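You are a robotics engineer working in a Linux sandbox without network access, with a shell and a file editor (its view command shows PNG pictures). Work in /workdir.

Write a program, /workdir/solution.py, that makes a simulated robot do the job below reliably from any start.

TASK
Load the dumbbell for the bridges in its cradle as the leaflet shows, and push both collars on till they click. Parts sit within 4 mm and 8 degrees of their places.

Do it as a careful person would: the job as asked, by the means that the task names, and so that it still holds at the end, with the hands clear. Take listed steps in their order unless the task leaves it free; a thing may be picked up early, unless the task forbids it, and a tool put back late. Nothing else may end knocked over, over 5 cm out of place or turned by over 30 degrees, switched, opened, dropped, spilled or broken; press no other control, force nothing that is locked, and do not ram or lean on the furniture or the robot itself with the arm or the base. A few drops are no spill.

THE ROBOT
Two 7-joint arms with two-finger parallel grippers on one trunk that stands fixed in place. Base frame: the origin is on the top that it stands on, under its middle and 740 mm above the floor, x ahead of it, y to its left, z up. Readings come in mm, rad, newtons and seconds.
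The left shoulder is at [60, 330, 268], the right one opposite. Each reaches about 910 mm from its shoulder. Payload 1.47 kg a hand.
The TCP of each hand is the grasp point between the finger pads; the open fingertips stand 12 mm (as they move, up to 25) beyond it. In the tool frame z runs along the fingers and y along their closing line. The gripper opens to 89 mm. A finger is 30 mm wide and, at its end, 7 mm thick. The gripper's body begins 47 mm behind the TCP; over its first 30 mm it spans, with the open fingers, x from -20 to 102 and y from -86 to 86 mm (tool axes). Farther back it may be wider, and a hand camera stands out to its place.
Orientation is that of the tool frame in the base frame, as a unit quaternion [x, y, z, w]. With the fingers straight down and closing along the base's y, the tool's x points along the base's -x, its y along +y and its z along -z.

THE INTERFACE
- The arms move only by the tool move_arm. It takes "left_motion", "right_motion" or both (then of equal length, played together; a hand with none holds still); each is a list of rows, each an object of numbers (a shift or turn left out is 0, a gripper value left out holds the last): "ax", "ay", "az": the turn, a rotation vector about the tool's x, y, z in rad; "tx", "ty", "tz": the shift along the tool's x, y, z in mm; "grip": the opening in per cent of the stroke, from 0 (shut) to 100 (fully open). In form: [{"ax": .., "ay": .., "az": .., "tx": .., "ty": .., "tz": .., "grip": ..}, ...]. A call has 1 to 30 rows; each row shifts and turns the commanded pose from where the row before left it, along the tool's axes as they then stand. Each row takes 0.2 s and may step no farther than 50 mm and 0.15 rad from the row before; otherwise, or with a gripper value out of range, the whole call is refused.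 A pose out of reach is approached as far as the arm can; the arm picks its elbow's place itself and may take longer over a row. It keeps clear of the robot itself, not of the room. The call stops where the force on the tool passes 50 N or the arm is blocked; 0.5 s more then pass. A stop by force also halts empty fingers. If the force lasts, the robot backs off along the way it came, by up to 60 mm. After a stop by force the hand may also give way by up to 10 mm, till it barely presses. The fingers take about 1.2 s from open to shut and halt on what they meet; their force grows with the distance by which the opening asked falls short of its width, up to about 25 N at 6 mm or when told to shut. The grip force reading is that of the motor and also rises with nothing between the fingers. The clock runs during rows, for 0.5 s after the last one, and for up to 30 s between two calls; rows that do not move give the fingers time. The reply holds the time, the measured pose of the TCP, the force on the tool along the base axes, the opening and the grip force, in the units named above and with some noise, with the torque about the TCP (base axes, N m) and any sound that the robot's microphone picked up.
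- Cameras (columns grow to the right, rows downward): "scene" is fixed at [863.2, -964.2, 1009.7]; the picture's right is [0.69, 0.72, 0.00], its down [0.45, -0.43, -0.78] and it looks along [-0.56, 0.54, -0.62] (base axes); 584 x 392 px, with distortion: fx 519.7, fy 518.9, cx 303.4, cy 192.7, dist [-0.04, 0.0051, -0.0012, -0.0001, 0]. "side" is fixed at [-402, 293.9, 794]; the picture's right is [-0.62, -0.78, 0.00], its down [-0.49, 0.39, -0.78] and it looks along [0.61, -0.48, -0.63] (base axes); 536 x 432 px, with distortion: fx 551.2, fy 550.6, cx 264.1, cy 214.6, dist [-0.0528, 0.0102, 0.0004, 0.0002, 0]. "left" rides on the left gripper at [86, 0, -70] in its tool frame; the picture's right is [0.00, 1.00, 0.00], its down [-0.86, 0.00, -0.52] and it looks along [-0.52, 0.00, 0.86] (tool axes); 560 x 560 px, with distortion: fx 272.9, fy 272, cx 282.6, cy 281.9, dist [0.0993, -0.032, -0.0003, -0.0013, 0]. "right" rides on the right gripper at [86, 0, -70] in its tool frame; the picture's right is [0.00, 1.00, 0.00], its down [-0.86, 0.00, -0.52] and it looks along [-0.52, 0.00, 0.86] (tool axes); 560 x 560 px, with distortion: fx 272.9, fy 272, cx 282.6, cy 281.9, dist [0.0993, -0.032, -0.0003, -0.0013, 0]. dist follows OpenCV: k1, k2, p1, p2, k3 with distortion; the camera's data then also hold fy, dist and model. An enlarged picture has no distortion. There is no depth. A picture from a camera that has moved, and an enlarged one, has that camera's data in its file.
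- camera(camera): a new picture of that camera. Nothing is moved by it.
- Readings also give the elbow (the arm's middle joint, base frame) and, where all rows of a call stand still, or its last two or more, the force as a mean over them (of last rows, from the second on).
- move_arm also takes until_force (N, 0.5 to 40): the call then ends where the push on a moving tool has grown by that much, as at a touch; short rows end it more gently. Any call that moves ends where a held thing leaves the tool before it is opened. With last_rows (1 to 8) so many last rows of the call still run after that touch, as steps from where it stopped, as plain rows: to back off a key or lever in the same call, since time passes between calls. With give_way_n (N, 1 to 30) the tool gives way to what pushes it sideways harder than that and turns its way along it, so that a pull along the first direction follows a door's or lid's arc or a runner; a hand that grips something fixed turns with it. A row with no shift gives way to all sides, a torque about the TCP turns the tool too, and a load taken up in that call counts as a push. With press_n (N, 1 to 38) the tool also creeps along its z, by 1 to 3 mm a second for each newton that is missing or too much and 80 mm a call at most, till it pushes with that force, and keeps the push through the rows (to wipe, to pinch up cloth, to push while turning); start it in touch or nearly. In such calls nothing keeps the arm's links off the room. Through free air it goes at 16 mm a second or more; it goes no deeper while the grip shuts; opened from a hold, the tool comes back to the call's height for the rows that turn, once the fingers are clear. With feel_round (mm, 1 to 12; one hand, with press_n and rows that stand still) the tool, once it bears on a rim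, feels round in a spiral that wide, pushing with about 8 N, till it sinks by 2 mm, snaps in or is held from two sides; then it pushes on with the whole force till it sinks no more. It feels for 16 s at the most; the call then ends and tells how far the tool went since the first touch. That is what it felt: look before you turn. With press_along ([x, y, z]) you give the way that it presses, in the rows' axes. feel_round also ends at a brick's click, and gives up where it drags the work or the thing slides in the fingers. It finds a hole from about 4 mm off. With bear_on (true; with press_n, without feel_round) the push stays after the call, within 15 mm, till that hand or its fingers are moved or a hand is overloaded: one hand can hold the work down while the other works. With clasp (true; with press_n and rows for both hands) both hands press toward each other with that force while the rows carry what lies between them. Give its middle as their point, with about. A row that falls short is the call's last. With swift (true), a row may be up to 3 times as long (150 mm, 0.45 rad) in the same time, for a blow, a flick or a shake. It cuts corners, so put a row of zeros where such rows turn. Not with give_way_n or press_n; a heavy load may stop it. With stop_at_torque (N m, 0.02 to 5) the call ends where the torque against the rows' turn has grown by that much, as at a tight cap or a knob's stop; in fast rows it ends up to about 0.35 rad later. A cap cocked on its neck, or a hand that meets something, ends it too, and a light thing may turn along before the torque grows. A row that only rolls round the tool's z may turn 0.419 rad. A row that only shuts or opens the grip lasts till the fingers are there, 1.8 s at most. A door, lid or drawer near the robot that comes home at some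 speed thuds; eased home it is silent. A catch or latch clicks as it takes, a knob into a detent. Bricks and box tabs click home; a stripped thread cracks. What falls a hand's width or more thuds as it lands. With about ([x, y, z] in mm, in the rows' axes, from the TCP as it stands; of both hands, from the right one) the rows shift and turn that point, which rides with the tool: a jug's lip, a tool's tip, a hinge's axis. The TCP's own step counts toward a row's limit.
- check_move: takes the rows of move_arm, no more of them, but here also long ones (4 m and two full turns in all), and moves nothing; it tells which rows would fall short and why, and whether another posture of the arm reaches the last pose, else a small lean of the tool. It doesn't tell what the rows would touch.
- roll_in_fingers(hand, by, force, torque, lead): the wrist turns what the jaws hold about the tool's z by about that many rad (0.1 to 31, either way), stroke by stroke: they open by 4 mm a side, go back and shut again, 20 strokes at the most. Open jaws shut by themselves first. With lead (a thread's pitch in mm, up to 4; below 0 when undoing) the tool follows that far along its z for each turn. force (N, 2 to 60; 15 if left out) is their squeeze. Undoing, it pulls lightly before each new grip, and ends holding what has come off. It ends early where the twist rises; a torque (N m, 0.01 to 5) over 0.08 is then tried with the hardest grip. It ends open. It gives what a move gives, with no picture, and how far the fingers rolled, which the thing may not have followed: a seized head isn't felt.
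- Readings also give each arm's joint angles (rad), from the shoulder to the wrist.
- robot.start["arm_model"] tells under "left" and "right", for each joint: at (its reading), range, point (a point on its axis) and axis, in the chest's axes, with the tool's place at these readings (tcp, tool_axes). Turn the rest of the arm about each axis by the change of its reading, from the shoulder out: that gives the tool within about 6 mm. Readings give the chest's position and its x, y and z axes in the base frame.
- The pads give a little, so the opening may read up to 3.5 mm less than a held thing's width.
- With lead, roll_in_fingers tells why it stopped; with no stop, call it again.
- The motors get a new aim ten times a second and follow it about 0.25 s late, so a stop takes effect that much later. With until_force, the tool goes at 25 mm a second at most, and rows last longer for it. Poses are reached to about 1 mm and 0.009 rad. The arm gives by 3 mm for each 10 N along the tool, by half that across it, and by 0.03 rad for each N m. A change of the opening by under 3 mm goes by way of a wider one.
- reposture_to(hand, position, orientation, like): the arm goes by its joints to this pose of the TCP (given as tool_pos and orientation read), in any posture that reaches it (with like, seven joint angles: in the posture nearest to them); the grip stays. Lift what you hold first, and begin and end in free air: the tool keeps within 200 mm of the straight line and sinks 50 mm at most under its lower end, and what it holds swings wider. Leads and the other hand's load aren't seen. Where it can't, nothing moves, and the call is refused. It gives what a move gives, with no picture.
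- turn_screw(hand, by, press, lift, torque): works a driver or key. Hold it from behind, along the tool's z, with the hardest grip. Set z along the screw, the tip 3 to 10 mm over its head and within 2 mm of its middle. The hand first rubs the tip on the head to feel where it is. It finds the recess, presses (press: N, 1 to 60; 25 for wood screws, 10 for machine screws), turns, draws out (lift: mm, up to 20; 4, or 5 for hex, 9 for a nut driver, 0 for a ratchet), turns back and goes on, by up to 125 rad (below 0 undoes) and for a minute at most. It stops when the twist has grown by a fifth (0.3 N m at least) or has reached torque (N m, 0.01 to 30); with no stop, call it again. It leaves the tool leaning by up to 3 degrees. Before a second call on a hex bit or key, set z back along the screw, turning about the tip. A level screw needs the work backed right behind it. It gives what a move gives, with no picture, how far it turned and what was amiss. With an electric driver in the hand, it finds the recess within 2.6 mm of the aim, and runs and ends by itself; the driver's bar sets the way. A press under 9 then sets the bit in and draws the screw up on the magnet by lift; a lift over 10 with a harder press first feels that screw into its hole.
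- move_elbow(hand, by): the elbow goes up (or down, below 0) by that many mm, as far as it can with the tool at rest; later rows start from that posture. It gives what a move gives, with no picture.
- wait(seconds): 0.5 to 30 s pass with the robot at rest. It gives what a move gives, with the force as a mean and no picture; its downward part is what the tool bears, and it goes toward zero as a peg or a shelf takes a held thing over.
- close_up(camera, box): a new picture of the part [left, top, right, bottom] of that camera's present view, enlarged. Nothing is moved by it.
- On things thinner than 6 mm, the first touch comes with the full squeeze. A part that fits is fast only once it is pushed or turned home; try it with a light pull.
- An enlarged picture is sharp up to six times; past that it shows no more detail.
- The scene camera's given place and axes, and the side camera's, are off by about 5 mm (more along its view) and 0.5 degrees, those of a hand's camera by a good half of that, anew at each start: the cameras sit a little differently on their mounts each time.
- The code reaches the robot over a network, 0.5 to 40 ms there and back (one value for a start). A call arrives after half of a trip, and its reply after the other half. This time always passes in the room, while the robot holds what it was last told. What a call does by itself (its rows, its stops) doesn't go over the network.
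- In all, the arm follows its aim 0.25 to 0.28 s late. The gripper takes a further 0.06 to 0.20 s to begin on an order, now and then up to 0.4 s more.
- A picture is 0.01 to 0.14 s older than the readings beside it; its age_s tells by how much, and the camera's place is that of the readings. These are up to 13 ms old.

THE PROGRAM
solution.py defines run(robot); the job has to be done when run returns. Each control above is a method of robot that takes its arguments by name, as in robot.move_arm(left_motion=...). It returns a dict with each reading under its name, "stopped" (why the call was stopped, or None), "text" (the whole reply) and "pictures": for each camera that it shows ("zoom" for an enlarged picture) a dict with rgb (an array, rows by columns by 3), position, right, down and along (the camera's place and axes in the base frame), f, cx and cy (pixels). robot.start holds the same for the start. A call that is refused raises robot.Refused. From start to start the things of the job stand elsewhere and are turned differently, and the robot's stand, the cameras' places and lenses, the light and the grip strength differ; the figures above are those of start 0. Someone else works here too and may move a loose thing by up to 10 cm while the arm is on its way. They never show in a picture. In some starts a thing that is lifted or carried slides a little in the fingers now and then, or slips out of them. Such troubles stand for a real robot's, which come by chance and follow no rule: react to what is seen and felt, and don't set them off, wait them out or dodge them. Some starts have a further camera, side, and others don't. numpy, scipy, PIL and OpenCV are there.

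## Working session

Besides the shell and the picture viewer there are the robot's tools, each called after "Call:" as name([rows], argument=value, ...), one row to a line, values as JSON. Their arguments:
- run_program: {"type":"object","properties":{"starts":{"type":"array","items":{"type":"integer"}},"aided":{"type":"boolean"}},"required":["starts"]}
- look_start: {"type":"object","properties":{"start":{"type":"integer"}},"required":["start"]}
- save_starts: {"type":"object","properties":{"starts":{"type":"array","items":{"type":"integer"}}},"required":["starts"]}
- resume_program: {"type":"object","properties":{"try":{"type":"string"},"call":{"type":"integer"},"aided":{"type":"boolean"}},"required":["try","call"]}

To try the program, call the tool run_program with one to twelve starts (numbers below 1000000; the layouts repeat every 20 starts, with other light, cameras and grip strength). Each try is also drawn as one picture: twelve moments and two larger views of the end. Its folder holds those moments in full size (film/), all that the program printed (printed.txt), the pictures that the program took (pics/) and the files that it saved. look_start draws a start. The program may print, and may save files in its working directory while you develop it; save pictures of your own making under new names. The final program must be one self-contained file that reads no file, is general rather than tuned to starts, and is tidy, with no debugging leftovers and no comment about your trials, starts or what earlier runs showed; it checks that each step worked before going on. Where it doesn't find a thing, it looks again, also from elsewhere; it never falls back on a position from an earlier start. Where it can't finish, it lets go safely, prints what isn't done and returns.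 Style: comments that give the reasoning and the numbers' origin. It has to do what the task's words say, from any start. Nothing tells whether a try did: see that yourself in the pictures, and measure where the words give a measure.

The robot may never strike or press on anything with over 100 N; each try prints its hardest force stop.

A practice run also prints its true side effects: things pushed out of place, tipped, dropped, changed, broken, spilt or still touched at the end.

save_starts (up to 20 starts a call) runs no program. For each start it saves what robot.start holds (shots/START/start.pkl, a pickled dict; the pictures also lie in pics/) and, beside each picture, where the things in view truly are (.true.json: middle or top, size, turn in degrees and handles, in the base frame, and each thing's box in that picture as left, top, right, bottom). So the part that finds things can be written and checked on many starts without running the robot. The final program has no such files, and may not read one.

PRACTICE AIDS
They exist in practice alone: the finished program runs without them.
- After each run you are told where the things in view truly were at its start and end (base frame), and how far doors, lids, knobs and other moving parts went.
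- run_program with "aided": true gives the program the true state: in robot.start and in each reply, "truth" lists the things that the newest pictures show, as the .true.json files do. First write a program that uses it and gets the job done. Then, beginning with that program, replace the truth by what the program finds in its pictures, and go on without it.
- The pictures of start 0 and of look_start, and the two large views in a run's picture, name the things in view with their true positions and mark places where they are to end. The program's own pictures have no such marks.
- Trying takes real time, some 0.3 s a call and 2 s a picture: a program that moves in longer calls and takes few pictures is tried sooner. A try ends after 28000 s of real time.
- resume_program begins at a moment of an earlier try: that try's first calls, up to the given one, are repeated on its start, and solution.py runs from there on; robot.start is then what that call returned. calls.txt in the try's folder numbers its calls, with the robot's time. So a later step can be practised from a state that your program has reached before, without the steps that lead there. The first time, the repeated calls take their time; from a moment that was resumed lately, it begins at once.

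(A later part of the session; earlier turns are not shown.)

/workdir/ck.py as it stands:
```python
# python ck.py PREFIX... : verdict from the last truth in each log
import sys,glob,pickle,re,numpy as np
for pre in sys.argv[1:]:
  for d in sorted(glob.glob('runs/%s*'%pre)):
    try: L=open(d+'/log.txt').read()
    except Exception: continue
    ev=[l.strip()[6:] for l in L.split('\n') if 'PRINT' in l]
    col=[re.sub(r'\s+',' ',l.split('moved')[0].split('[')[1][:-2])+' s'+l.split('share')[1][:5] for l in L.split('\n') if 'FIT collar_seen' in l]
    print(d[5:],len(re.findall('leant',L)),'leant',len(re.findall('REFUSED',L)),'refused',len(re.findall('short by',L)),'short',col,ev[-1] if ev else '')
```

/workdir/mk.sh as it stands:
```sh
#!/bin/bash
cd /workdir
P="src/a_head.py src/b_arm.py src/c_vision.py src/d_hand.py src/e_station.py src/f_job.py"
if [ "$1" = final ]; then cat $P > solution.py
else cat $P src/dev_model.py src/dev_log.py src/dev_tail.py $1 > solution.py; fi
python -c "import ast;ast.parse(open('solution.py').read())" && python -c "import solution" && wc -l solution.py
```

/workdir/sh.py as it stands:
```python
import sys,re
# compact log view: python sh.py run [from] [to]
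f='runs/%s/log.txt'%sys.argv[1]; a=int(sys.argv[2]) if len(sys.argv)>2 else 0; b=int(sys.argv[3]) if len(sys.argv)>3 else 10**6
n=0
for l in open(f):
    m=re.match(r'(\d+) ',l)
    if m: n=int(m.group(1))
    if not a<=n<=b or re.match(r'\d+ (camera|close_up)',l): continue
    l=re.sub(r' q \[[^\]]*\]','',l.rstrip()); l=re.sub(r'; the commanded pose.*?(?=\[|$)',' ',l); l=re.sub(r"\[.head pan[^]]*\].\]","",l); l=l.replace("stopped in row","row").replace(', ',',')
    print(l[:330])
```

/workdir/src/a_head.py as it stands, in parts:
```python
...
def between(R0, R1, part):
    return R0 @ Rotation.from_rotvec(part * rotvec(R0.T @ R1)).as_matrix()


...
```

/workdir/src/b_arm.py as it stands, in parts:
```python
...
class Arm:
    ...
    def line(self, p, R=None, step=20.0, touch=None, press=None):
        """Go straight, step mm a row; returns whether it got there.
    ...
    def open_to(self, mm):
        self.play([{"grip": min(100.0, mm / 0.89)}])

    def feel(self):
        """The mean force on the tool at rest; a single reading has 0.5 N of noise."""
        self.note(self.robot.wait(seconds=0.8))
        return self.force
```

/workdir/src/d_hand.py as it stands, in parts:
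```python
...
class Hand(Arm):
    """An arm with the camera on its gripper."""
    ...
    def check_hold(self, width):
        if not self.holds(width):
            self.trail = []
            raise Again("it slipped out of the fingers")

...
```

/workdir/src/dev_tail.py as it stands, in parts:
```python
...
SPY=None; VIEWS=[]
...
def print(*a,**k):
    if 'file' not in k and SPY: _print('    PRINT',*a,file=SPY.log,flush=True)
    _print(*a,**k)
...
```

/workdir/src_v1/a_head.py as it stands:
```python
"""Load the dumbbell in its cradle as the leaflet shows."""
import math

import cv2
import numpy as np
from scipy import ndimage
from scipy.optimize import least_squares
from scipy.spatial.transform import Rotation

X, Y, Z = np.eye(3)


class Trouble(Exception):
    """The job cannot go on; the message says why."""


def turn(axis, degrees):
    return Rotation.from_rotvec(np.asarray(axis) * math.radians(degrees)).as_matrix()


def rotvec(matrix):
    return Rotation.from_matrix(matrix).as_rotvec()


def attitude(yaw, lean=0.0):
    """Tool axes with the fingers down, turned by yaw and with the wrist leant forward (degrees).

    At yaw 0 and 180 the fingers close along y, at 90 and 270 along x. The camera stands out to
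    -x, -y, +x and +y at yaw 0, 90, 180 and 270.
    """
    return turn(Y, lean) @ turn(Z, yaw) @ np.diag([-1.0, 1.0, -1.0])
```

View /workdir/tmp/a.png

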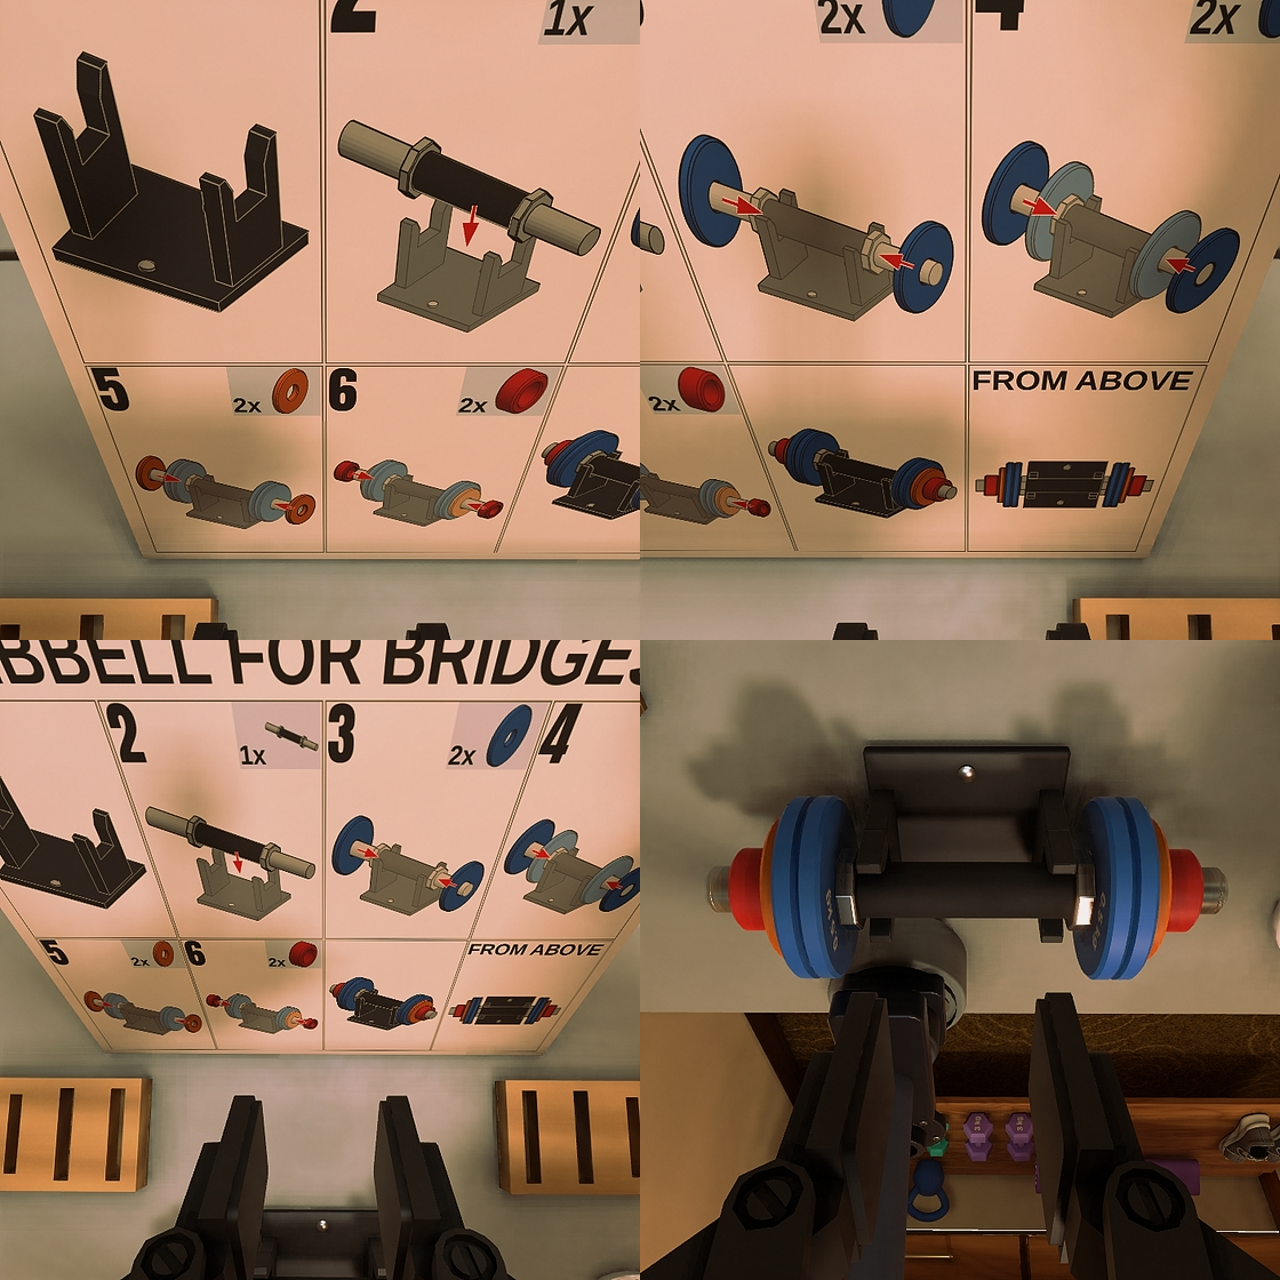

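```bash
cd /workdir && for f in runs/0{14,15,16,17,18,19,25,33}*/log.txt; do grep -B3 "slipped out" $f | grep -E "changed|move|wait" | sed -E 's/ F \[[^]]*\] M \[[^]]*\]//; s/ q \[[^]]*\]//; s/; the commanded.*//' | tr -d '\n' | sed 's/  */ /g; s/, /,/g' | cut -c1-420 | sed "s|^|${f:5:12} |"; done 2>/dev/null | grep .; python sh.py 033_start208 50 66 | cut -c1-200
```

```text
019_start0/l 309 488s move l [246.4,222.8,51.3] w 42.9 W346 changed [('lock',243,224,37,177,91)]310 491s move l [246.1,223.3,74.8] w 31.8 W350 
019_start7/l 235 376s move r [246.4,-328.1,117.5] w 8.6 W347 changed [('small',242,-251,30,-91,0)]236 380s move r [242.4,-249.0,119.8] w 0.2 W347 stopped in row 18 (right hand): the held thing left the tool
025_start7/l 20 426s move r [243.4,-253.2,62.0] w 74.7 W347 changed [('small',246,-144,5,-122,0),('leaflet',671,-50,133,90,0)]21 432s move r [244.8,-136.1,71.1] w 64.8 W347 
033_start207 110 169s move r [248.0,-236.0,96.7] w 29.9 W347 111 170s move r [247.8,-235.9,96.5] w 10.7 W347 112 173s move r [248.4,-235.4,132.5] w 0.2 W347 
    FIT find_bar v10 [268.05 -14.74  20.5 ] moved [-0.72 -0.21  0.  ] axis [-0.06  1.    0.  ] share 0.86 [('dumbbell',[268.0,-14.0,20.0],-176.0,90)]
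      changed [('dumbbell',239,-9,20,-177,90)]
51 75s move l [268.1,-14.2,104.5] F [-0.8,-1.2,-0.6] M [-0.01,0.01,0.01] w 52.0 W334
      changed [('dumbbell',207,-4,20,-177,90)]
52 76s move l [268.9,-14.5,68.8] F [0.2,-0.3,0.2] M [-0.03,-0.01,0.02] w 52.0 W314
53 77s move l [267.7,-14.1,70.1] F [-0.1,0.7,0.3] M [-0.01,0.02,-0.02] w 52.0 W314
54 78s move l [267.5,-15.3,69.8] F [1.3,0.7,-0.6] M [-0.03,-0.01,-0.04] w 52.0 W313
55 78s move l [268.7,-14.3,69.7] F [0.4,0.9,0.2] M [0.01,-0.03,-0.02] w 52.0 W314
56 81s move l [268.4,-15.0,30.0] F [0.2,0.3,-1.1] M [0.03,0.04,0.01] w 52.0 W289
57 82s move l [268.4,-14.9,29.8] F [0.5,-0.5,-0.8] M [-0.01,0.0,0.03] w 0.0 W289
    PRINT the bar: the fingers did not close on it
58 83s move l [268.4,-14.9,29.8] F [-0.4,0.3,-0.1] M [0.04,0.0,-0.04] w 9.9 W289
59 85s move l [268.0,-15.3,119.9] F [0.5,-1.2,0.6] M [0.0,0.04,0.01] w 9.9 W342
60 87s move l [267.1,-15.2,119.6] F [0.7,-0.8,-0.2] M [-0.03,-0.01,-0.01] w 51.3 W341
61 89s repo l [253.6,-7.4,225.4] F [-0.3,0.8,0.4] M [-0.02,0.0,-0.02] w 51.3 W375
62 90s repo l [239.4,-0.0,330.4] F [0.3,-0.9,-0.1] M [0.0,0.03,0.03] w 51.3 W351
63 91s wait l [239.6,0.1,330.2] F [0.1,-0.3,0.3] M [-0.02,0.04,-0.03] w 51.3 W351
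    FIT find_bar v11 [208.18  -2.66  20.5 ] moved [0.46 1.55 0.  ] axis [-0.06  1.    0.  ] share 0.84 [('dumbbell',[207.0,-4.0,20.0],-177.0,90)]
65 96s repo l [223.6,-1.2,239.8] F [-0.4,-0.8,-0.5] M [-0.05,-0.02,-0.03] w 51.3 W362
66 98s repo l [208.1,-2.6,150.5] F [0.0,-0.3,0.0] M [0.0,0.02,-0.03] w 51.3 W373
```

```bash
cd /workdir && cat > src/dev_drop.py <<'E'

# dev only: practise the recovery by letting parts fall on purpose
_take,_carry=Hand.take,Hand.carry
RNG=None; ARMED={}
def take(self,p,width):
    global RNG
    if RNG is None: RNG=np.random.default_rng(int(abs(SPY.start['pictures']['left']['rgb'].astype(int).sum()))%100000)
    _take(self,p,width)
    again=ARMED.get('last')==(self.name,width) and ARMED.get('fell')
    ARMED.update(last=(self.name,width),fell=False,d=(8+200*RNG.random()**1.5) if RNG.random()<(0.05 if again or width>70 else 0.55) else 1e9)
def carry(self,width,p,R=None):
    p0,R0=self.aim; n=np.linalg.norm(np.array(p)-p0)
    if n>ARMED.get('d',1e9):
        t=ARMED['d']/n; ARMED.update(d=1e9,fell=True)
        self.line(p0+t*(p-p0),between(R0,R0 if R is None else R,t),step=5)
        self.open_to(self.width+5); self.feel(); self.open_to(0)
        print('DROP',self.name,width,'at',self.p.round(),[(t['name'].split()[0],*map(int,t['centre']),int(t['yaw']),t['tilt']) for t in SPY.truth if 'leaf' not in t['name'] and (t['tilt'] not in (89,90,91) or t['centre'][2] not in (37,43,53,60,61,62))],file=SPY.log)
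        self.check_hold(width)
    ARMED['d']=ARMED.get('d',1e9)-n
    _carry(self,width,p,R)
Hand.take,Hand.carry=take,carry
E
./mk.sh src/dev_drop.py
```

```text
1243 solution.py
```

Call:
run_program(starts=[300,301,304,305,308,317], aided=true)

```text
start 300: the program ran to its end; ended at 331 s after 216 calls; force stops 0; side effects: none; picture: runs/035_start300/film.png
truly, at the start (base frame, mm): dumbbell bar middle [228.0, -86.0, 20.0], turned 168.0 degrees; large weight plate middle [248.0, 86.0, 53.0], turned 180.0 degrees; large weight plate middle [248.0, 132.0, 53.0], turned -180.0 degrees; small weight plate middle [247.0, 178.0, 43.0], turned 180.0 degrees; large weight plate middle [248.0, -286.0, 53.0], turned 180.0 degrees; large weight plate middle [248.0, -332.0, 53.0], turned 180.0 degrees; small weight plate middle [243.0, -378.0, 43.0], turned 0.0 degrees; lock collar middle [243.0, 224.0, 37.0], turned 180.0 degrees; lock collar middle [243.0, -424.0, 37.0], turned 0.0 degrees; leaflet middle [419.0, -132.0, 133.0], turned -89.0 degrees; leaflet middle [671.0, -100.0, 133.0], turned 90.0 degrees
truly, at the end (base frame, mm): dumbbell bar middle [124.0, -100.0, 62.0], turned 180.0 degrees; large weight plate middle [124.0, -29.0, 60.0], turned 180.0 degrees; large weight plate middle [248.0, 132.0, 53.0], turned -180.0 degrees; small weight plate middle [247.0, 178.0, 43.0], turned 180.0 degrees; large weight plate middle [124.0, -171.0, 61.0], turned -179.0 degrees; large weight plate middle [84.0, -244.0, 48.0], turned 0.0 degrees; small weight plate middle [243.0, -378.0, 43.0], turned 0.0 degrees; lock collar middle [243.0, 224.0, 37.0], turned 180.0 degrees; lock collar middle [243.0, -424.0, 37.0], turned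 0.0 degrees; leaflet middle [419.0, -132.0, 133.0], turned -89.0 degrees
the bar: it slipped out of the fingers
the bar: it slipped out of the fingers
the right large plate at 81 mm: it slipped out of the fingers
Stopped: the large plate lies where the fingers have no room. Not in place: the left large plate at 81 mm, the right large plate at 81 mm, the left small plate at 91 mm, the right small plate at 91 mm, the left collar at 106 mm, the right collar at 106 mm.
calls 216 maxW 377

start 301: the program ran to its end; ended at 708 s after 453 calls; force stops 0; side effects: none; picture: runs/035_start301/film.png
truly, at the start (base frame, mm): dumbbell bar middle [240.0, -74.0, 20.0], turned 178.0 degrees; large weight plate middle [248.0, 136.0, 53.0], turned 180.0 degrees; large weight plate middle [248.0, 182.0, 53.0], turned 180.0 degrees; small weight plate middle [247.0, 228.0, 43.0], turned 180.0 degrees; large weight plate middle [247.0, -236.0, 53.0], turned 180.0 degrees; large weight plate middle [247.0, -282.0, 53.0], turned 180.0 degrees; small weight plate middle [243.0, -328.0, 43.0], turned 0.0 degrees; lock collar middle [243.0, 274.0, 37.0], turned 180.0 degrees; lock collar middle [243.0, -374.0, 37.0], turned 0.0 degrees; leaflet middle [415.0, -61.0, 133.0], turned -91.0 degrees
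truly, at the end (base frame, mm): dumbbell bar middle [124.0, -50.0, 62.0], turned 180.0 degrees; large weight plate middle [124.0, 20.0, 60.0], turned 180.0 degrees; large weight plate middle [125.0, 31.0, 61.0], turned 180.0 degrees; small weight plate middle [125.0, 41.0, 60.0], turned 180.0 degrees; large weight plate middle [124.0, -121.0, 60.0], turned 180.0 degrees; large weight plate middle [124.0, -132.0, 60.0], turned 180.0 degrees; small weight plate middle [124.0, -142.0, 61.0], turned 180.0 degrees; lock collar middle [125.0, 57.0, 62.0], turned 0.0 degrees; lock collar middle [124.0, -158.0, 62.0], turned 180.0 degrees; leaflet middle [417.0, -61.0, 133.0], turned -91.0 degrees
the right large plate at 81 mm: it slipped out of the fingers
the right large plate at 81 mm: it slipped out of the fingers
the left large plate at 81 mm: it slipped out of the fingers
The dumbbell is loaded, and both collars clicked.
calls 453 maxW 380

start 304: the program ran to its end; ended at 808 s after 539 calls; force stops 0; side effects: none; picture: runs/035_start304/film.png
truly, at the start (base frame, mm): dumbbell bar middle [272.0, 7.0, 20.0], turned -175.0 degrees; large weight plate middle [248.0, 186.0, 53.0], turned 180.0 degrees; large weight plate middle [248.0, 232.0, 53.0], turned -180.0 degrees; small weight plate middle [247.0, 278.0, 43.0], turned 180.0 degrees; large weight plate middle [248.0, -186.0, 53.0], turned 180.0 degrees; large weight plate middle [248.0, -232.0, 53.0], turned 180.0 degrees; small weight plate middle [243.0, -278.0, 43.0], turned 0.0 degrees; lock collar middle [243.0, 324.0, 37.0], turned 180.0 degrees; lock collar middle [243.0, -324.0, 37.0], turned 0.0 degrees; leaflet middle [416.0, 0.0, 133.0], turned -90.0 degrees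; leaflet middle [671.0, 0.0, 133.0], turned 90.0 degrees
truly, at the end (base frame, mm): dumbbell bar middle [124.0, 0.0, 62.0], turned -180.0 degrees; large weight plate middle [124.0, 71.0, 60.0], turned -180.0 degrees; large weight plate middle [124.0, 82.0, 60.0], turned -180.0 degrees; small weight plate middle [124.0, 92.0, 61.0], turned 0.0 degrees; large weight plate middle [124.0, -71.0, 60.0], turned -180.0 degrees; large weight plate middle [124.0, -82.0, 60.0], turned -180.0 degrees; small weight plate middle [124.0, -92.0, 60.0], turned -180.0 degrees; lock collar middle [124.0, 108.0, 62.0], turned 0.0 degrees; lock collar middle [124.0, -108.0, 62.0], turned -180.0 degrees; leaflet middle [416.0, 0.0, 133.0], turned -90.0 degrees
the right large plate at 70 mm: it slipped out of the fingers
the right large plate at 70 mm: it slipped out of the fingers
the left large plate at 81 mm: it slipped out of the fingers
the left small plate at 91 mm: it slipped out of the fingers
The dumbbell is loaded, and both collars clicked.
calls 539 maxW 403

start 305: the program ran to its end; ended at 769 s after 483 calls; force stops 0; side effects: none; picture: runs/035_start305/film.png
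truly, at the start (base frame, mm): dumbbell bar middle [221.0, -78.0, 20.0], turned -173.0 degrees; large weight plate middle [248.0, 136.0, 53.0], turned 180.0 degrees; large weight plate middle [248.0, 182.0, 53.0], turned -180.0 degrees; small weight plate middle [247.0, 228.0, 43.0], turned 180.0 degrees; large weight plate middle [248.0, -236.0, 53.0], turned 180.0 degrees; large weight plate middle [248.0, -282.0, 53.0], turned 180.0 degrees; small weight plate middle [243.0, -328.0, 43.0], turned 0.0 degrees; lock collar middle [243.0, 274.0, 37.0], turned 180.0 degrees; lock collar middle [243.0, -374.0, 37.0], turned 0.0 degrees; leaflet middle [416.0, -50.0, 133.0], turned -90.0 degrees
truly, at the end (base frame, mm): dumbbell bar middle [125.0, -49.0, 62.0], turned 180.0 degrees; large weight plate middle [125.0, 21.0, 61.0], turned 180.0 degrees; large weight plate middle [125.0, 32.0, 60.0], turned 180.0 degrees; small weight plate middle [125.0, 42.0, 60.0], turned 180.0 degrees; large weight plate middle [125.0, -120.0, 60.0], turned -180.0 degrees; large weight plate middle [125.0, -131.0, 60.0], turned -180.0 degrees; small weight plate middle [125.0, -141.0, 61.0], turned 0.0 degrees; lock collar middle [125.0, 58.0, 62.0], turned 0.0 degrees; lock collar middle [125.0, -157.0, 62.0], turned 180.0 degrees; leaflet middle [416.0, -50.0, 133.0], turned -90.0 degrees
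the right large plate at 70 mm: it slipped out of the fingers
the right large plate at 70 mm: the fingers met something on their way in
the right large plate at 70 mm: the large plate had to be stood up
the right collar at 106 mm: it slipped out of the fingers
The dumbbell is loaded, and both collars clicked.
calls 483 maxW 367

start 308: the program ran to its end; ended at 1131 s after 712 calls; force stops 0; side effects: none; picture: runs/035_start308/film.png
truly, at the start (base frame, mm): dumbbell bar middle [268.0, -14.0, 20.0], turned -176.0 degrees; large weight plate middle [248.0, 186.0, 53.0], turned 180.0 degrees; large weight plate middle [248.0, 232.0, 53.0], turned -180.0 degrees; small weight plate middle [247.0, 278.0, 43.0], turned 180.0 degrees; large weight plate middle [248.0, -186.0, 53.0], turned 180.0 degrees; large weight plate middle [248.0, -232.0, 53.0], turned 180.0 degrees; small weight plate middle [243.0, -278.0, 43.0], turned 0.0 degrees; lock collar middle [243.0, 324.0, 37.0], turned 180.0 degrees; lock collar middle [243.0, -324.0, 37.0], turned 0.0 degrees; leaflet middle [416.0, 18.0, 133.0], turned -91.0 degrees; leaflet middle [671.0, 0.0, 133.0], turned 90.0 degrees
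truly, at the end (base frame, mm): dumbbell bar middle [125.0, 1.0, 62.0], turned -180.0 degrees; large weight plate middle [125.0, 71.0, 60.0], turned -180.0 degrees; large weight plate middle [125.0, 82.0, 60.0], turned -180.0 degrees; small weight plate middle [125.0, 92.0, 61.0], turned 0.0 degrees; large weight plate middle [126.0, -70.0, 61.0], turned -180.0 degrees; large weight plate middle [126.0, -81.0, 60.0], turned -180.0 degrees; small weight plate middle [126.0, -91.0, 60.0], turned -179.0 degrees; lock collar middle [125.0, 109.0, 62.0], turned -180.0 degrees; lock collar middle [126.0, -107.0, 62.0], turned -180.0 degrees; leaflet middle [416.0, 18.0, 133.0], turned -91.0 degrees
the left large plate at 70 mm: it slipped out of the fingers
the left large plate at 70 mm: the large plate had to be stood up
the left large plate at 70 mm: the large plate had to be stood up
the left large plate at 70 mm: the large plate had to be stood up
the right large plate at 70 mm: it slipped out of the fingers
the left small plate at 91 mm: it slipped out of the fingers
the left small plate at 91 mm: it slipped out of the fingers
the left collar at 106 mm: the way was blocked
the left collar at 106 mm: it slipped out of the fingers
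the left collar at 106 mm: it slid down to the fingertips
The dumbbell is loaded, and both collars clicked.
calls 712 maxW 501

start 317: the program ran to its end; ended at 554 s after 359 calls; force stops 0; side effects: none; picture: runs/035_start317/film.png
truly, at the start (base frame, mm): dumbbell bar middle [221.0, -67.0, 20.0], turned -161.0 degrees; large weight plate middle [248.0, 86.0, 53.0], turned 180.0 degrees; large weight plate middle [248.0, 132.0, 53.0], turned -180.0 degrees; small weight plate middle [247.0, 178.0, 43.0], turned 180.0 degrees; large weight plate middle [248.0, -286.0, 53.0], turned 180.0 degrees; large weight plate middle [248.0, -332.0, 53.0], turned 180.0 degrees; small weight plate middle [243.0, -378.0, 43.0], turned 0.0 degrees; lock collar middle [243.0, 224.0, 37.0], turned 180.0 degrees; lock collar middle [243.0, -424.0, 37.0], turned 0.0 degrees; leaflet middle [418.0, -86.0, 133.0], turned -91.0 degrees; leaflet middle [671.0, -100.0, 133.0], turned 90.0 degrees
truly, at the end (base frame, mm): dumbbell bar middle [124.0, -101.0, 62.0], turned 180.0 degrees; large weight plate middle [124.0, -31.0, 60.0], turned 180.0 degrees; large weight plate middle [124.0, -20.0, 60.0], turned 180.0 degrees; small weight plate middle [77.0, 43.0, 38.0], turned 0.0 degrees; large weight plate middle [124.0, -172.0, 60.0], turned -180.0 degrees; large weight plate middle [124.0, -183.0, 61.0], turned -180.0 degrees; small weight plate middle [243.0, -378.0, 43.0], turned 0.0 degrees; lock collar middle [243.0, 224.0, 37.0], turned -180.0 degrees; lock collar middle [243.0, -424.0, 37.0], turned 0.0 degrees; leaflet middle [418.0, -86.0, 133.0], turned -91.0 degrees
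the left large plate at 70 mm: it slid down to the fingertips
the right large plate at 70 mm: it slid down to the fingertips
the left large plate at 81 mm: it slipped out of the fingers
the left small plate at 91 mm: it slipped out of the fingers
the left small plate at 91 mm: it slipped out of the fingers
Stopped: the small plate lies where the fingers have no room. Not in place: the left small plate at 91 mm, the right small plate at 91 mm, the left collar at 106 mm, the right collar at 106 mm.
calls 359 maxW 416
```

```bash
cd /workdir; python ck.py 035; for d in runs/035*; do echo $d; grep -E "DROP|PRINT|FIT locate" $d/log.txt | sed 's/  */ /g; s/, /,/g; s/moved \[[^]]*\]//' | cut -c1-190; done
```

```text
035_start300 0 leant 0 refused 0 short [] calls 216 maxW 377
035_start301 0 leant 0 refused 0 short ['125.02 57.03 60.97 s 1.00', ' 124.33 -158.22 61.08 s 1.00'] calls 453 maxW 380
035_start304 0 leant 0 refused 0 short ['123.26 107.82 61.41 s 1.00', ' 124.08 -108.17 61.37 s 0.98'] calls 539 maxW 403
035_start305 0 leant 0 refused 0 short ['124.65 58.39 61.37 s 1.00', ' 124.68 -156.59 61.11 s 1.00'] calls 483 maxW 367
035_start308 0 leant 3 refused 0 short ['125.65 109.15 60.89 s 1.00', ' 126.14 -106.39 61.17 s 0.98'] calls 712 maxW 501
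035_start317 0 leant 0 refused 0 short [] calls 359 maxW 416
runs/035_start300
 PRINT the bar: it slipped out of the fingers
DROP left 30 at [199. -79. 48.] [('dumbbell',199,-77,20,-5,90)]
 PRINT the bar: it slipped out of the fingers
DROP left 11.0 at [142. 44. 107.] [('large',138,44,47,-177,89)]
DROP right 11.0 at [ 177. -244. 114.] [('large',84,-244,48,0,90)]
 PRINT the right large plate at 81 mm: it slipped out of the fingers
 FIT locate v32 [ 83.03 -245.02 47.09]  axis [-0.01 1. 0. ] share 0.78 [('large',[84.0,-244.0,48.0],0.0,90)]
 PRINT Stopped: the large plate lies where the fingers have no room. Not in place: the left large plate at 81 mm,the right large plate at 81 mm,the left small plate at 91 mm,the right small 
 PRINT calls 216 maxW 377
runs/035_start301
DROP right 11.0 at [ 214. -196. 127.] [('large',286,-195,48,180,90)]
 PRINT the right large plate at 81 mm: it slipped out of the fingers
 FIT locate v26 [ 286.33 -195.78 47.41]  axis [0. 1. 0.] share 0.94 [('large',[286.0,-195.0,48.0],180.0,90)]
 PRINT the right large plate at 81 mm: it slipped out of the fingers
 FIT locate v32 [ 287.78 -196.35 46.99]  axis [ 0. 1. -0.] share 0.93 [('large',[287.0,-196.0,47.0],180.0,90)]
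DROP left 11.0 at [219. 95. 126.] [('large',283,97,47,179,90)]
 PRINT the left large plate at 81 mm: it slipped out of the fingers
 FIT locate v41 [283.33 96.49 46.01]  axis [ 0.02 1. -0. ] share 0.92 [('large',[283.0,97.0,47.0],179.0,90)]
DROP right 44 at [ 245. -327. 77.] [('lock',240,-326,46,0,90)]
 PRINT The dumbbell is loaded,and both collars clicked.
 PRINT calls 453 maxW 380
runs/035_start304
DROP right 11.0 at [ 172. -144. 116.] [('large',286,-144,47,-180,90)]
 PRINT the right large plate at 70 mm: it slipped out of the fingers
 FIT locate v23 [ 285.72 -145.12 46.39]  axis [-0.01 1. -0. ] share 0.94 [('large',[286.0,-144.0,47.0],-180.0,90)]
DROP right 11.0 at [ 227. -146. 130.] [('large',231,-148,48,179,90)]
 PRINT the right large plate at 70 mm: it slipped out of the fingers
 FIT locate v29 [ 231.36 -148.26 47.43]  axis [ 0.01 1. -0. ] share 0.96 [('large',[231.0,-148.0,48.0],179.0,90)]
DROP left 11.0 at [180. 144. 118.] [('large',289,143,48,180,90)]
 PRINT the left large plate at 81 mm: it slipped out of the fingers
 FIT locate v41 [288.14 143.42 47.55]  axis [-0.01 1. 0. ] share 0.89 [('large',[289.0,143.0,48.0],180.0,90)]
DROP left 9.0 at [244. 231. 138.] [('small',238,237,42,-45,78)]
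 PRINT the left small plate at 91 mm: it slipped out of the fingers
 FIT locate v50 [237.57 236.87 41.43]  axis [ 0.01 -0.98 0.21] share 0.74 [('small',[238.0,237.0,42.0],-45.0,78)]
 PRINT The dumbbell is loaded,and both collars clicked.
 PRINT calls 539 maxW 403
runs/035_start305
DROP right 11.0 at [ 206. -194. 124.] [('large',224,-144,6,-116,0)]
 PRINT the right large plate at 70 mm: it slipped out of the fingers
 FIT locate v23 [ 223.73 -143.35 5.81]  axis [-0.03 0.01 1. ] share 0.83 [('large',[224.0,-144.0,6.0],-116.0,0)]
 PRINT the right large plate at 70 mm: the fingers met something on their way in
 FIT locate v27 [253.18 -69.41 6.08]  axis [-0.04 0.01 1. ] share 0.88 [('large',[254.0,-70.0,6.0],-122.0,0)]
 PRINT the right large plate at 70 mm: the large plate had to be stood up
 FIT locate v31 [ 241.94 -211.06 46.12]  axis [-0. 1. 0.09] share 0.86 [('large',[242.0,-212.0,47.0],155.0,95)]
DROP right 44 at [ 246. -339. 82.] [('lock',241,-341,47,0,90)]
 PRINT the right collar at 106 mm: it slipped out of the fingers
 FIT locate v53 [ 238.94 -340.93 46.33]  axis [-0. 1. -0.01] share 0.99 [('lock',[239.0,-342.0,47.0],180.0,90)]
 PRINT The dumbbell is loaded,and both collars clicked.
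 PRINT calls 483 maxW 367
runs/035_start308
DROP left 11.0 at [243. 156. 133.] [('large',260,104,6,109,180)]
 PRINT the left large plate at 70 mm: it slipped out of the fingers
 FIT locate v19 [260.36 104.25 6.11]  axis [-0.04 -0. 1. ] share 0.89 [('large',[260.0,104.0,6.0],109.0,180)]
 PRINT the left large plate at 70 mm: the large plate had to be stood up
 FIT locate v23 [241.55 110.94 6.29]  axis [-0.04 -0.01 1. ] share 0.90 [('large',[241.0,111.0,6.0],106.0,180)]
 PRINT the left large plate at 70 mm: the large plate had to be stood up
 FIT locate v27 [253.72 117.05 6.41]  axis [-0.04 -0. 1. ] share 0.86 [('large',[253.0,117.0,6.0],107.0,180)]
 PRINT the left large plate at 70 mm: the large plate had to be stood up
 FIT locate v31 [247.12 161.99 46.44]  axis [ 0. 1. -0.09] share 0.84 [('large',[246.0,162.0,47.0],-155.0,85)]
DROP right 11.0 at [ 249. -185. 132.] []
 PRINT the right large plate at 70 mm: it slipped out of the fingers
 FIT locate v41 [ 245.84 -186.61 52.75]  axis [-0.01 1. -0. ] share 0.67 [('large',[246.0,-186.0,53.0],0.0,90)]
DROP left 9.0 at [248. 237. 124.] [('small',257,244,50,-135,67)]
 PRINT the left small plate at 91 mm: it slipped out of the fingers
 FIT locate v56 [257.35 244.1 49.35]  axis [-0.01 -0.92 0.4 ] share 0.85 [('small',[257.0,244.0,50.0],-135.0,67)]
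 PRINT the left small plate at 91 mm: it slipped out of the fingers
 FIT locate v61 [238.95 237.24 41.53]  axis [ 0. -0.98 0.21] share 0.69 [('small',[238.0,237.0,42.0],-54.0,78)]
 PRINT the left collar at 106 mm: the way was blocked
 FIT locate v76 [244.02 323.94 37.1 ]  axis [-0.01 1. -0.02] share 0.84 [('lock',[243.0,324.0,37.0],180.0,90)]
DROP left 44 at [245. 313. 77.] [('lock',252,371,22,176,90)]
 PRINT the left collar at 106 mm: it slipped out of the fingers
 FIT locate v82 [252.23 371.92 21.48]  axis [ 0.07 1. -0. ] share 0.89 [('lock',[252.0,371.0,22.0],176.0,90)]
 PRINT the left collar at 106 mm: it slid down to the fingertips
 FIT locate v88 [248.7 372.16 20.96]  axis [0.07 1. 0.01] share 0.96 [('lock',[248.0,372.0,21.0],176.0,90)]
 PRINT The dumbbell is loaded,and both collars clicked.
 PRINT calls 712 maxW 501
runs/035_start317
DROP left 11.0 at [248. 86. 110.] []
 PRINT the left large plate at 70 mm: it slid down to the fingertips
 FIT locate v19 [247.97 86.49 52.02]  axis [0. 1. 0.] share 0.78 [('large',[247.0,87.0,53.0],180.0,90)]
DROP right 11.0 at [ 248. -285. 111.] []
 PRINT the right large plate at 70 mm: it slid down to the fingertips
 FIT locate v29 [ 242.96 -286.32 51.74]  axis [-0. 1. 0.] share 0.75 [('large',[243.0,-287.0,53.0],0.0,90)]
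DROP left 11.0 at [248. 132. 128.] []
 PRINT the left large plate at 81 mm: it slipped out of the fingers
 FIT locate v40 [247.04 132.07 52.7 ]  axis [0.01 1. 0. ] share 0.82 [('large',[247.0,132.0,53.0],180.0,90)]
DROP left 9.0 at [227. 45. 120.] [('small',262,42,38,177,90)]
 PRINT the left small plate at 91 mm: it slipped out of the fingers
 FIT locate v49 [262.33 41.86 37.09]  axis [ 0.05 1. -0. ] share 0.95 [('small',[262.0,42.0,38.0],177.0,90)]
 PRINT the left small plate at 91 mm: it slipped out of the fingers
 FIT locate v55 [76.47 42.85 37.72]  axis [0. 1. 0.01] share 0.84 [('small',[77.0,43.0,38.0],0.0,90)]
 PRINT Stopped: the small plate lies where the fingers have no room. Not in place: the left small plate at 91 mm,the right small plate at 91 mm,the left collar at 106 mm,the right collar at 
 PRINT calls 359 maxW 416
```

```bash
cd /workdir; ls; cat mk.sh; wc -l src/*.py; cat src/a_head.py src/b_arm.py
```

```text
ck.py
devlib.py
fitdev.py
head.py
kin.py
mk.sh
pics
res.py
runs
sh.py
shots
solution.py
sq.py
src
src_v1
start0
sv.py
t1.py
t2.py
t3.py
t4.py
t5.py
t6.py
t7.py
tmp
tv1.py
tv2.py
tv3.py
tv4.py
tv5.py
tv6.py
tv7.py
v1.py
v2.py
vis.py
#!/bin/bash
cd /workdir
P="src/a_head.py src/b_arm.py src/c_vision.py src/d_hand.py src/e_station.py src/f_job.py"
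if [ "$1" = final ]; then cat $P > solution.py
else cat $P src/dev_model.py src/dev_log.py src/dev_tail.py $1 > solution.py; fi
python -c "import ast;ast.parse(open('solution.py').read())" && python -c "import solution" && wc -l solution.py
   51 src/a_head.py
  151 src/b_arm.py
  190 src/c_vision.py
  141 src/d_hand.py
   21 src/dev_drop.py
   36 src/dev_log.py
    1 src/dev_model.py
   33 src/dev_tail.py
  131 src/e_station.py
  488 src/f_job.py
   32 src/t_look.py
   62 src/t_mech.py
   22 src/t_reach.py
 1359 total
"""Load the dumbbell in its cradle as the leaflet shows."""
import math
import re

import cv2
import numpy as np
from scipy import ndimage
from scipy.optimize import least_squares
from scipy.spatial.transform import Rotation

X, Y, Z = np.eye(3)


class Trouble(Exception):
    """The job cannot go on; the message says why."""


    """This attempt failed, but a new one may work."""


def unit(vector):
    return vector / np.linalg.norm(vector)


def turn(axis, degrees):
    return Rotation.from_rotvec(np.asarray(axis) * math.radians(degrees)).as_matrix()


def rotvec(matrix):
    return Rotation.from_matrix(matrix).as_rotvec()


def align(old, new):
    """The least turn that brings one direction to another."""
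    return Rotation.from_rotvec(unit(np.cross(old, new) + 1e-12)
                                * math.atan2(np.linalg.norm(np.cross(old, new)), old @ new)).as_matrix()


def between(R0, R1, part):
    return R0 @ Rotation.from_rotvec(part * rotvec(R0.T @ R1)).as_matrix()


def attitude(yaw, lean=0.0):
    """Tool axes with the fingers down, turned by yaw and with the wrist leant forward (degrees).

    At yaw 0 and 180 the fingers close along y, at 90 and 270 along x. The camera stands out to
    -x, -y, +x and +y at yaw 0, 90, 180 and 270.
    """
    return turn(Y, lean) @ turn(Z, yaw) @ np.diag([-1.0, 1.0, -1.0])


# ---------------------------------------------------------------------------------- the arms

class Linkage:
    """An arm's joints, after robot.start["arm_model"]."""

    def __init__(self, model, chest):
        self.at = np.array(model["at"])
        self.low, self.high = np.array(model["range"]).T
        self.points = np.array(model["point"]) + chest
        self.axes = np.array(model["axis"]) / np.linalg.norm(model["axis"], axis=1)[:, None]
        self.tcp = np.array(model["tcp"]) + chest
        self.tool = np.array(model["tool_axes"]).T
        self.shoulder = self.points[0]

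    def forward(self, q):
        """The TCP, the tool's axes, and how far to the left the elbow's housing stands."""
        turns = Rotation.from_rotvec(self.axes * (q - self.at)[:, None]).as_matrix()
        R, t = np.eye(3), np.zeros(3)
        for i, (point, step) in enumerate(zip(self.points, turns)):
            if i == 3:  # the housing's middle lies 85 mm out along the elbow's axis
                elbow = (R @ point + t)[1] + 85 * max((R @ self.axes[i])[1], 0.0)
            t = t + R @ (point - step @ point)
            R = R @ step
        return R @ self.tcp + t, R @ self.tool, elbow

    def posture(self, p, R, q):
        """Joint angles near q for a pose, and the mm by which they miss it.

        Left to itself, the folded left arm swings its elbow out to the wall beside the table. So
        the spare joint is spent on keeping the elbow inside the shoulder's line (y = 330), as
        far as that leaves each joint 0.25 rad of travel and the arm roughly upright.
        """
        def misfit(q):
            at, axes, elbow = self.forward(q)
            cramped = np.maximum(0.25 - np.minimum(q - self.low, self.high - q), 0)
            return np.r_[at - p, 200 * rotvec(axes.T @ R), 0.012 * max(elbow - 330, 0),
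                         5 * cramped, 0.8 * q[2], 0.5 * q[4]]

        fits = []
        for roll in (-2.0, 0.0, 2.0):  # the last joint spans almost a full turn: try its thirds
            seed = np.clip(np.r_[q[:6], roll], self.low + 0.01, self.high - 0.01)
            fits.append(least_squares(misfit, seed, bounds=(self.low, self.high), max_nfev=60))
        best = min(fits, key=lambda fit: fit.cost)
        return best.x, np.linalg.norm(best.fun[:6])


class Arm:
    """One arm with its gripper. Poses are in the base frame."""

    def __init__(self, robot, name):
        self.robot, self.name = robot, name
        self.side = 1 if name == "left" else -1
        self.linkage = Linkage(robot.start["arm_model"][name], robot.start["chest position"])
        self.clicked = False
        self.note(robot.start)
        self.aim = self.p, self.R  # rows count from the commanded pose, so that is tracked

    def note(self, reply):
        name = self.name
        self.p = np.array(reply[name + "_tool_pos"], float)
        self.R = Rotation.from_quat(reply[name + "_orientation"]).as_matrix()
        self.q = np.array(reply[name + "_joint angles"], float)
        self.force = np.array(reply[name + "_ft_force"], float)
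        self.moment = np.array(reply[name + "_moment"], float)
        self.width = reply[name + "_width"]
        self.stopped, self.text = reply["stopped"], reply["text"]
        for sound in re.findall(r"\b(snap|pop)\b", self.text):  # a catch that takes, or lets go
            self.clicked = sound == "snap"
        return reply

    def play(self, rows, **options):
        return self.note(self.robot.move_arm(**{self.name + "_motion": rows}, **options))

    def line(self, p, R=None, step=20.0, touch=None, press=None):
        """Go straight, step mm a row; returns whether it got there.

        With touch it goes only till the push grows by so many N; with press it bears down so hard.
        """
        p0, R0 = self.aim
        p, R = np.array(p, float), R0 if R is None else R
        way, swing = p - p0, rotvec(R0.T @ R)
        n = max(1, math.ceil(np.linalg.norm(way) / step), math.ceil(np.linalg.norm(swing) / 0.07))
        rows = [dict(zip(("tx", "ty", "tz", "ax", "ay", "az"),
                         (np.r_[between(R0, R, i / n).T @ way, swing] / n).tolist())) for i in range(n)]
        options = {"until_force": touch} if touch else {}
        if press:
            options = {"press_n": press, "press_along": (-R0[2]).tolist()}
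        short = False
        for i in range(0, n, 30):
            self.play(rows[i:i + 30], **options)
            short = short or "short by" in self.text
            if self.stopped and "on the row's line" in self.stopped and not short:
                part = (self.p - p0) @ way / max(way @ way, 1e-9)
                self.aim = p0 + part * way, between(R0, R, np.clip(part, 0, 1))
                return False
            if self.stopped:
                break
        if short or press or self.stopped:  # the robot then counts on from where it is
            self.aim = self.p, self.R
            return not self.stopped and np.linalg.norm(p - self.p) < 3
        self.aim = p, R
        return True

    def shift(self, by, **options):
        return self.line(self.aim[0] + by, **options)

    def settle(self, p, point=np.zeros(3), within=0.8):
        """Bring a point of the tool (tool axes) to p: a move ends a mm or two off, readings don't."""
        for _ in range(3):
            miss = p - (self.p + self.R @ point)
            if np.linalg.norm(miss) < within or np.linalg.norm(miss) > 8:
                break
            self.shift(0.6 * miss)
        return np.linalg.norm(p - (self.p + self.R @ point))

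    def travel(self, p, R):
        """Go through free air by the joints, in legs short enough to stay near the straight line."""
        p0, R0 = self.aim
        p = np.array(p, float)
        q1 = self.linkage.posture(p, R, self.q)[0]
        q0 = self.q
        n = max(1, math.ceil(np.linalg.norm(p - p0) / 150), math.ceil(np.abs(q1 - q0)[:6].max() / 0.6))
        for i in range(1, n + 1):
            # The joints' way round decides how the hand rolls (the short way may be out of range),
            # but the fingers keep pointing between their first and last direction.
            q = q0 + (q1 - q0) * i / n
            axes = self.linkage.forward(q)[1]
            axes = R if i == n else align(axes[:, 2], (n - i) * R0[:, 2] + i * R[:, 2]) @ axes
            at = p0 + (p - p0) * i / n
            like = q1 if i == n else self.linkage.posture(at, axes, q)[0]
            quaternion = Rotation.from_matrix(axes).as_quat()
            try:
                self.note(self.robot.reposture_to(hand=self.name, position=at.tolist(),
                                                  orientation=quaternion.tolist(), like=like.tolist()))
                self.aim = at, Rotation.from_quat(quaternion).as_matrix()
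            except self.robot.Refused:  # no way by the joints; rows go as far as the arm can
                if not self.line(at, axes) and i == n:
                    raise Again("the arm cannot get there") from None
            if self.stopped:
                self.aim = self.p, self.R
                raise Again(f"the arm was stopped on its way: {self.stopped}")

    def open_to(self, mm):
        self.play([{"grip": min(100.0, mm / 0.89)}])

    def feel(self):
        """The mean force on the tool at rest; a single reading has 0.5 N of noise."""
        self.note(self.robot.wait(seconds=0.8))
        return self.force
```

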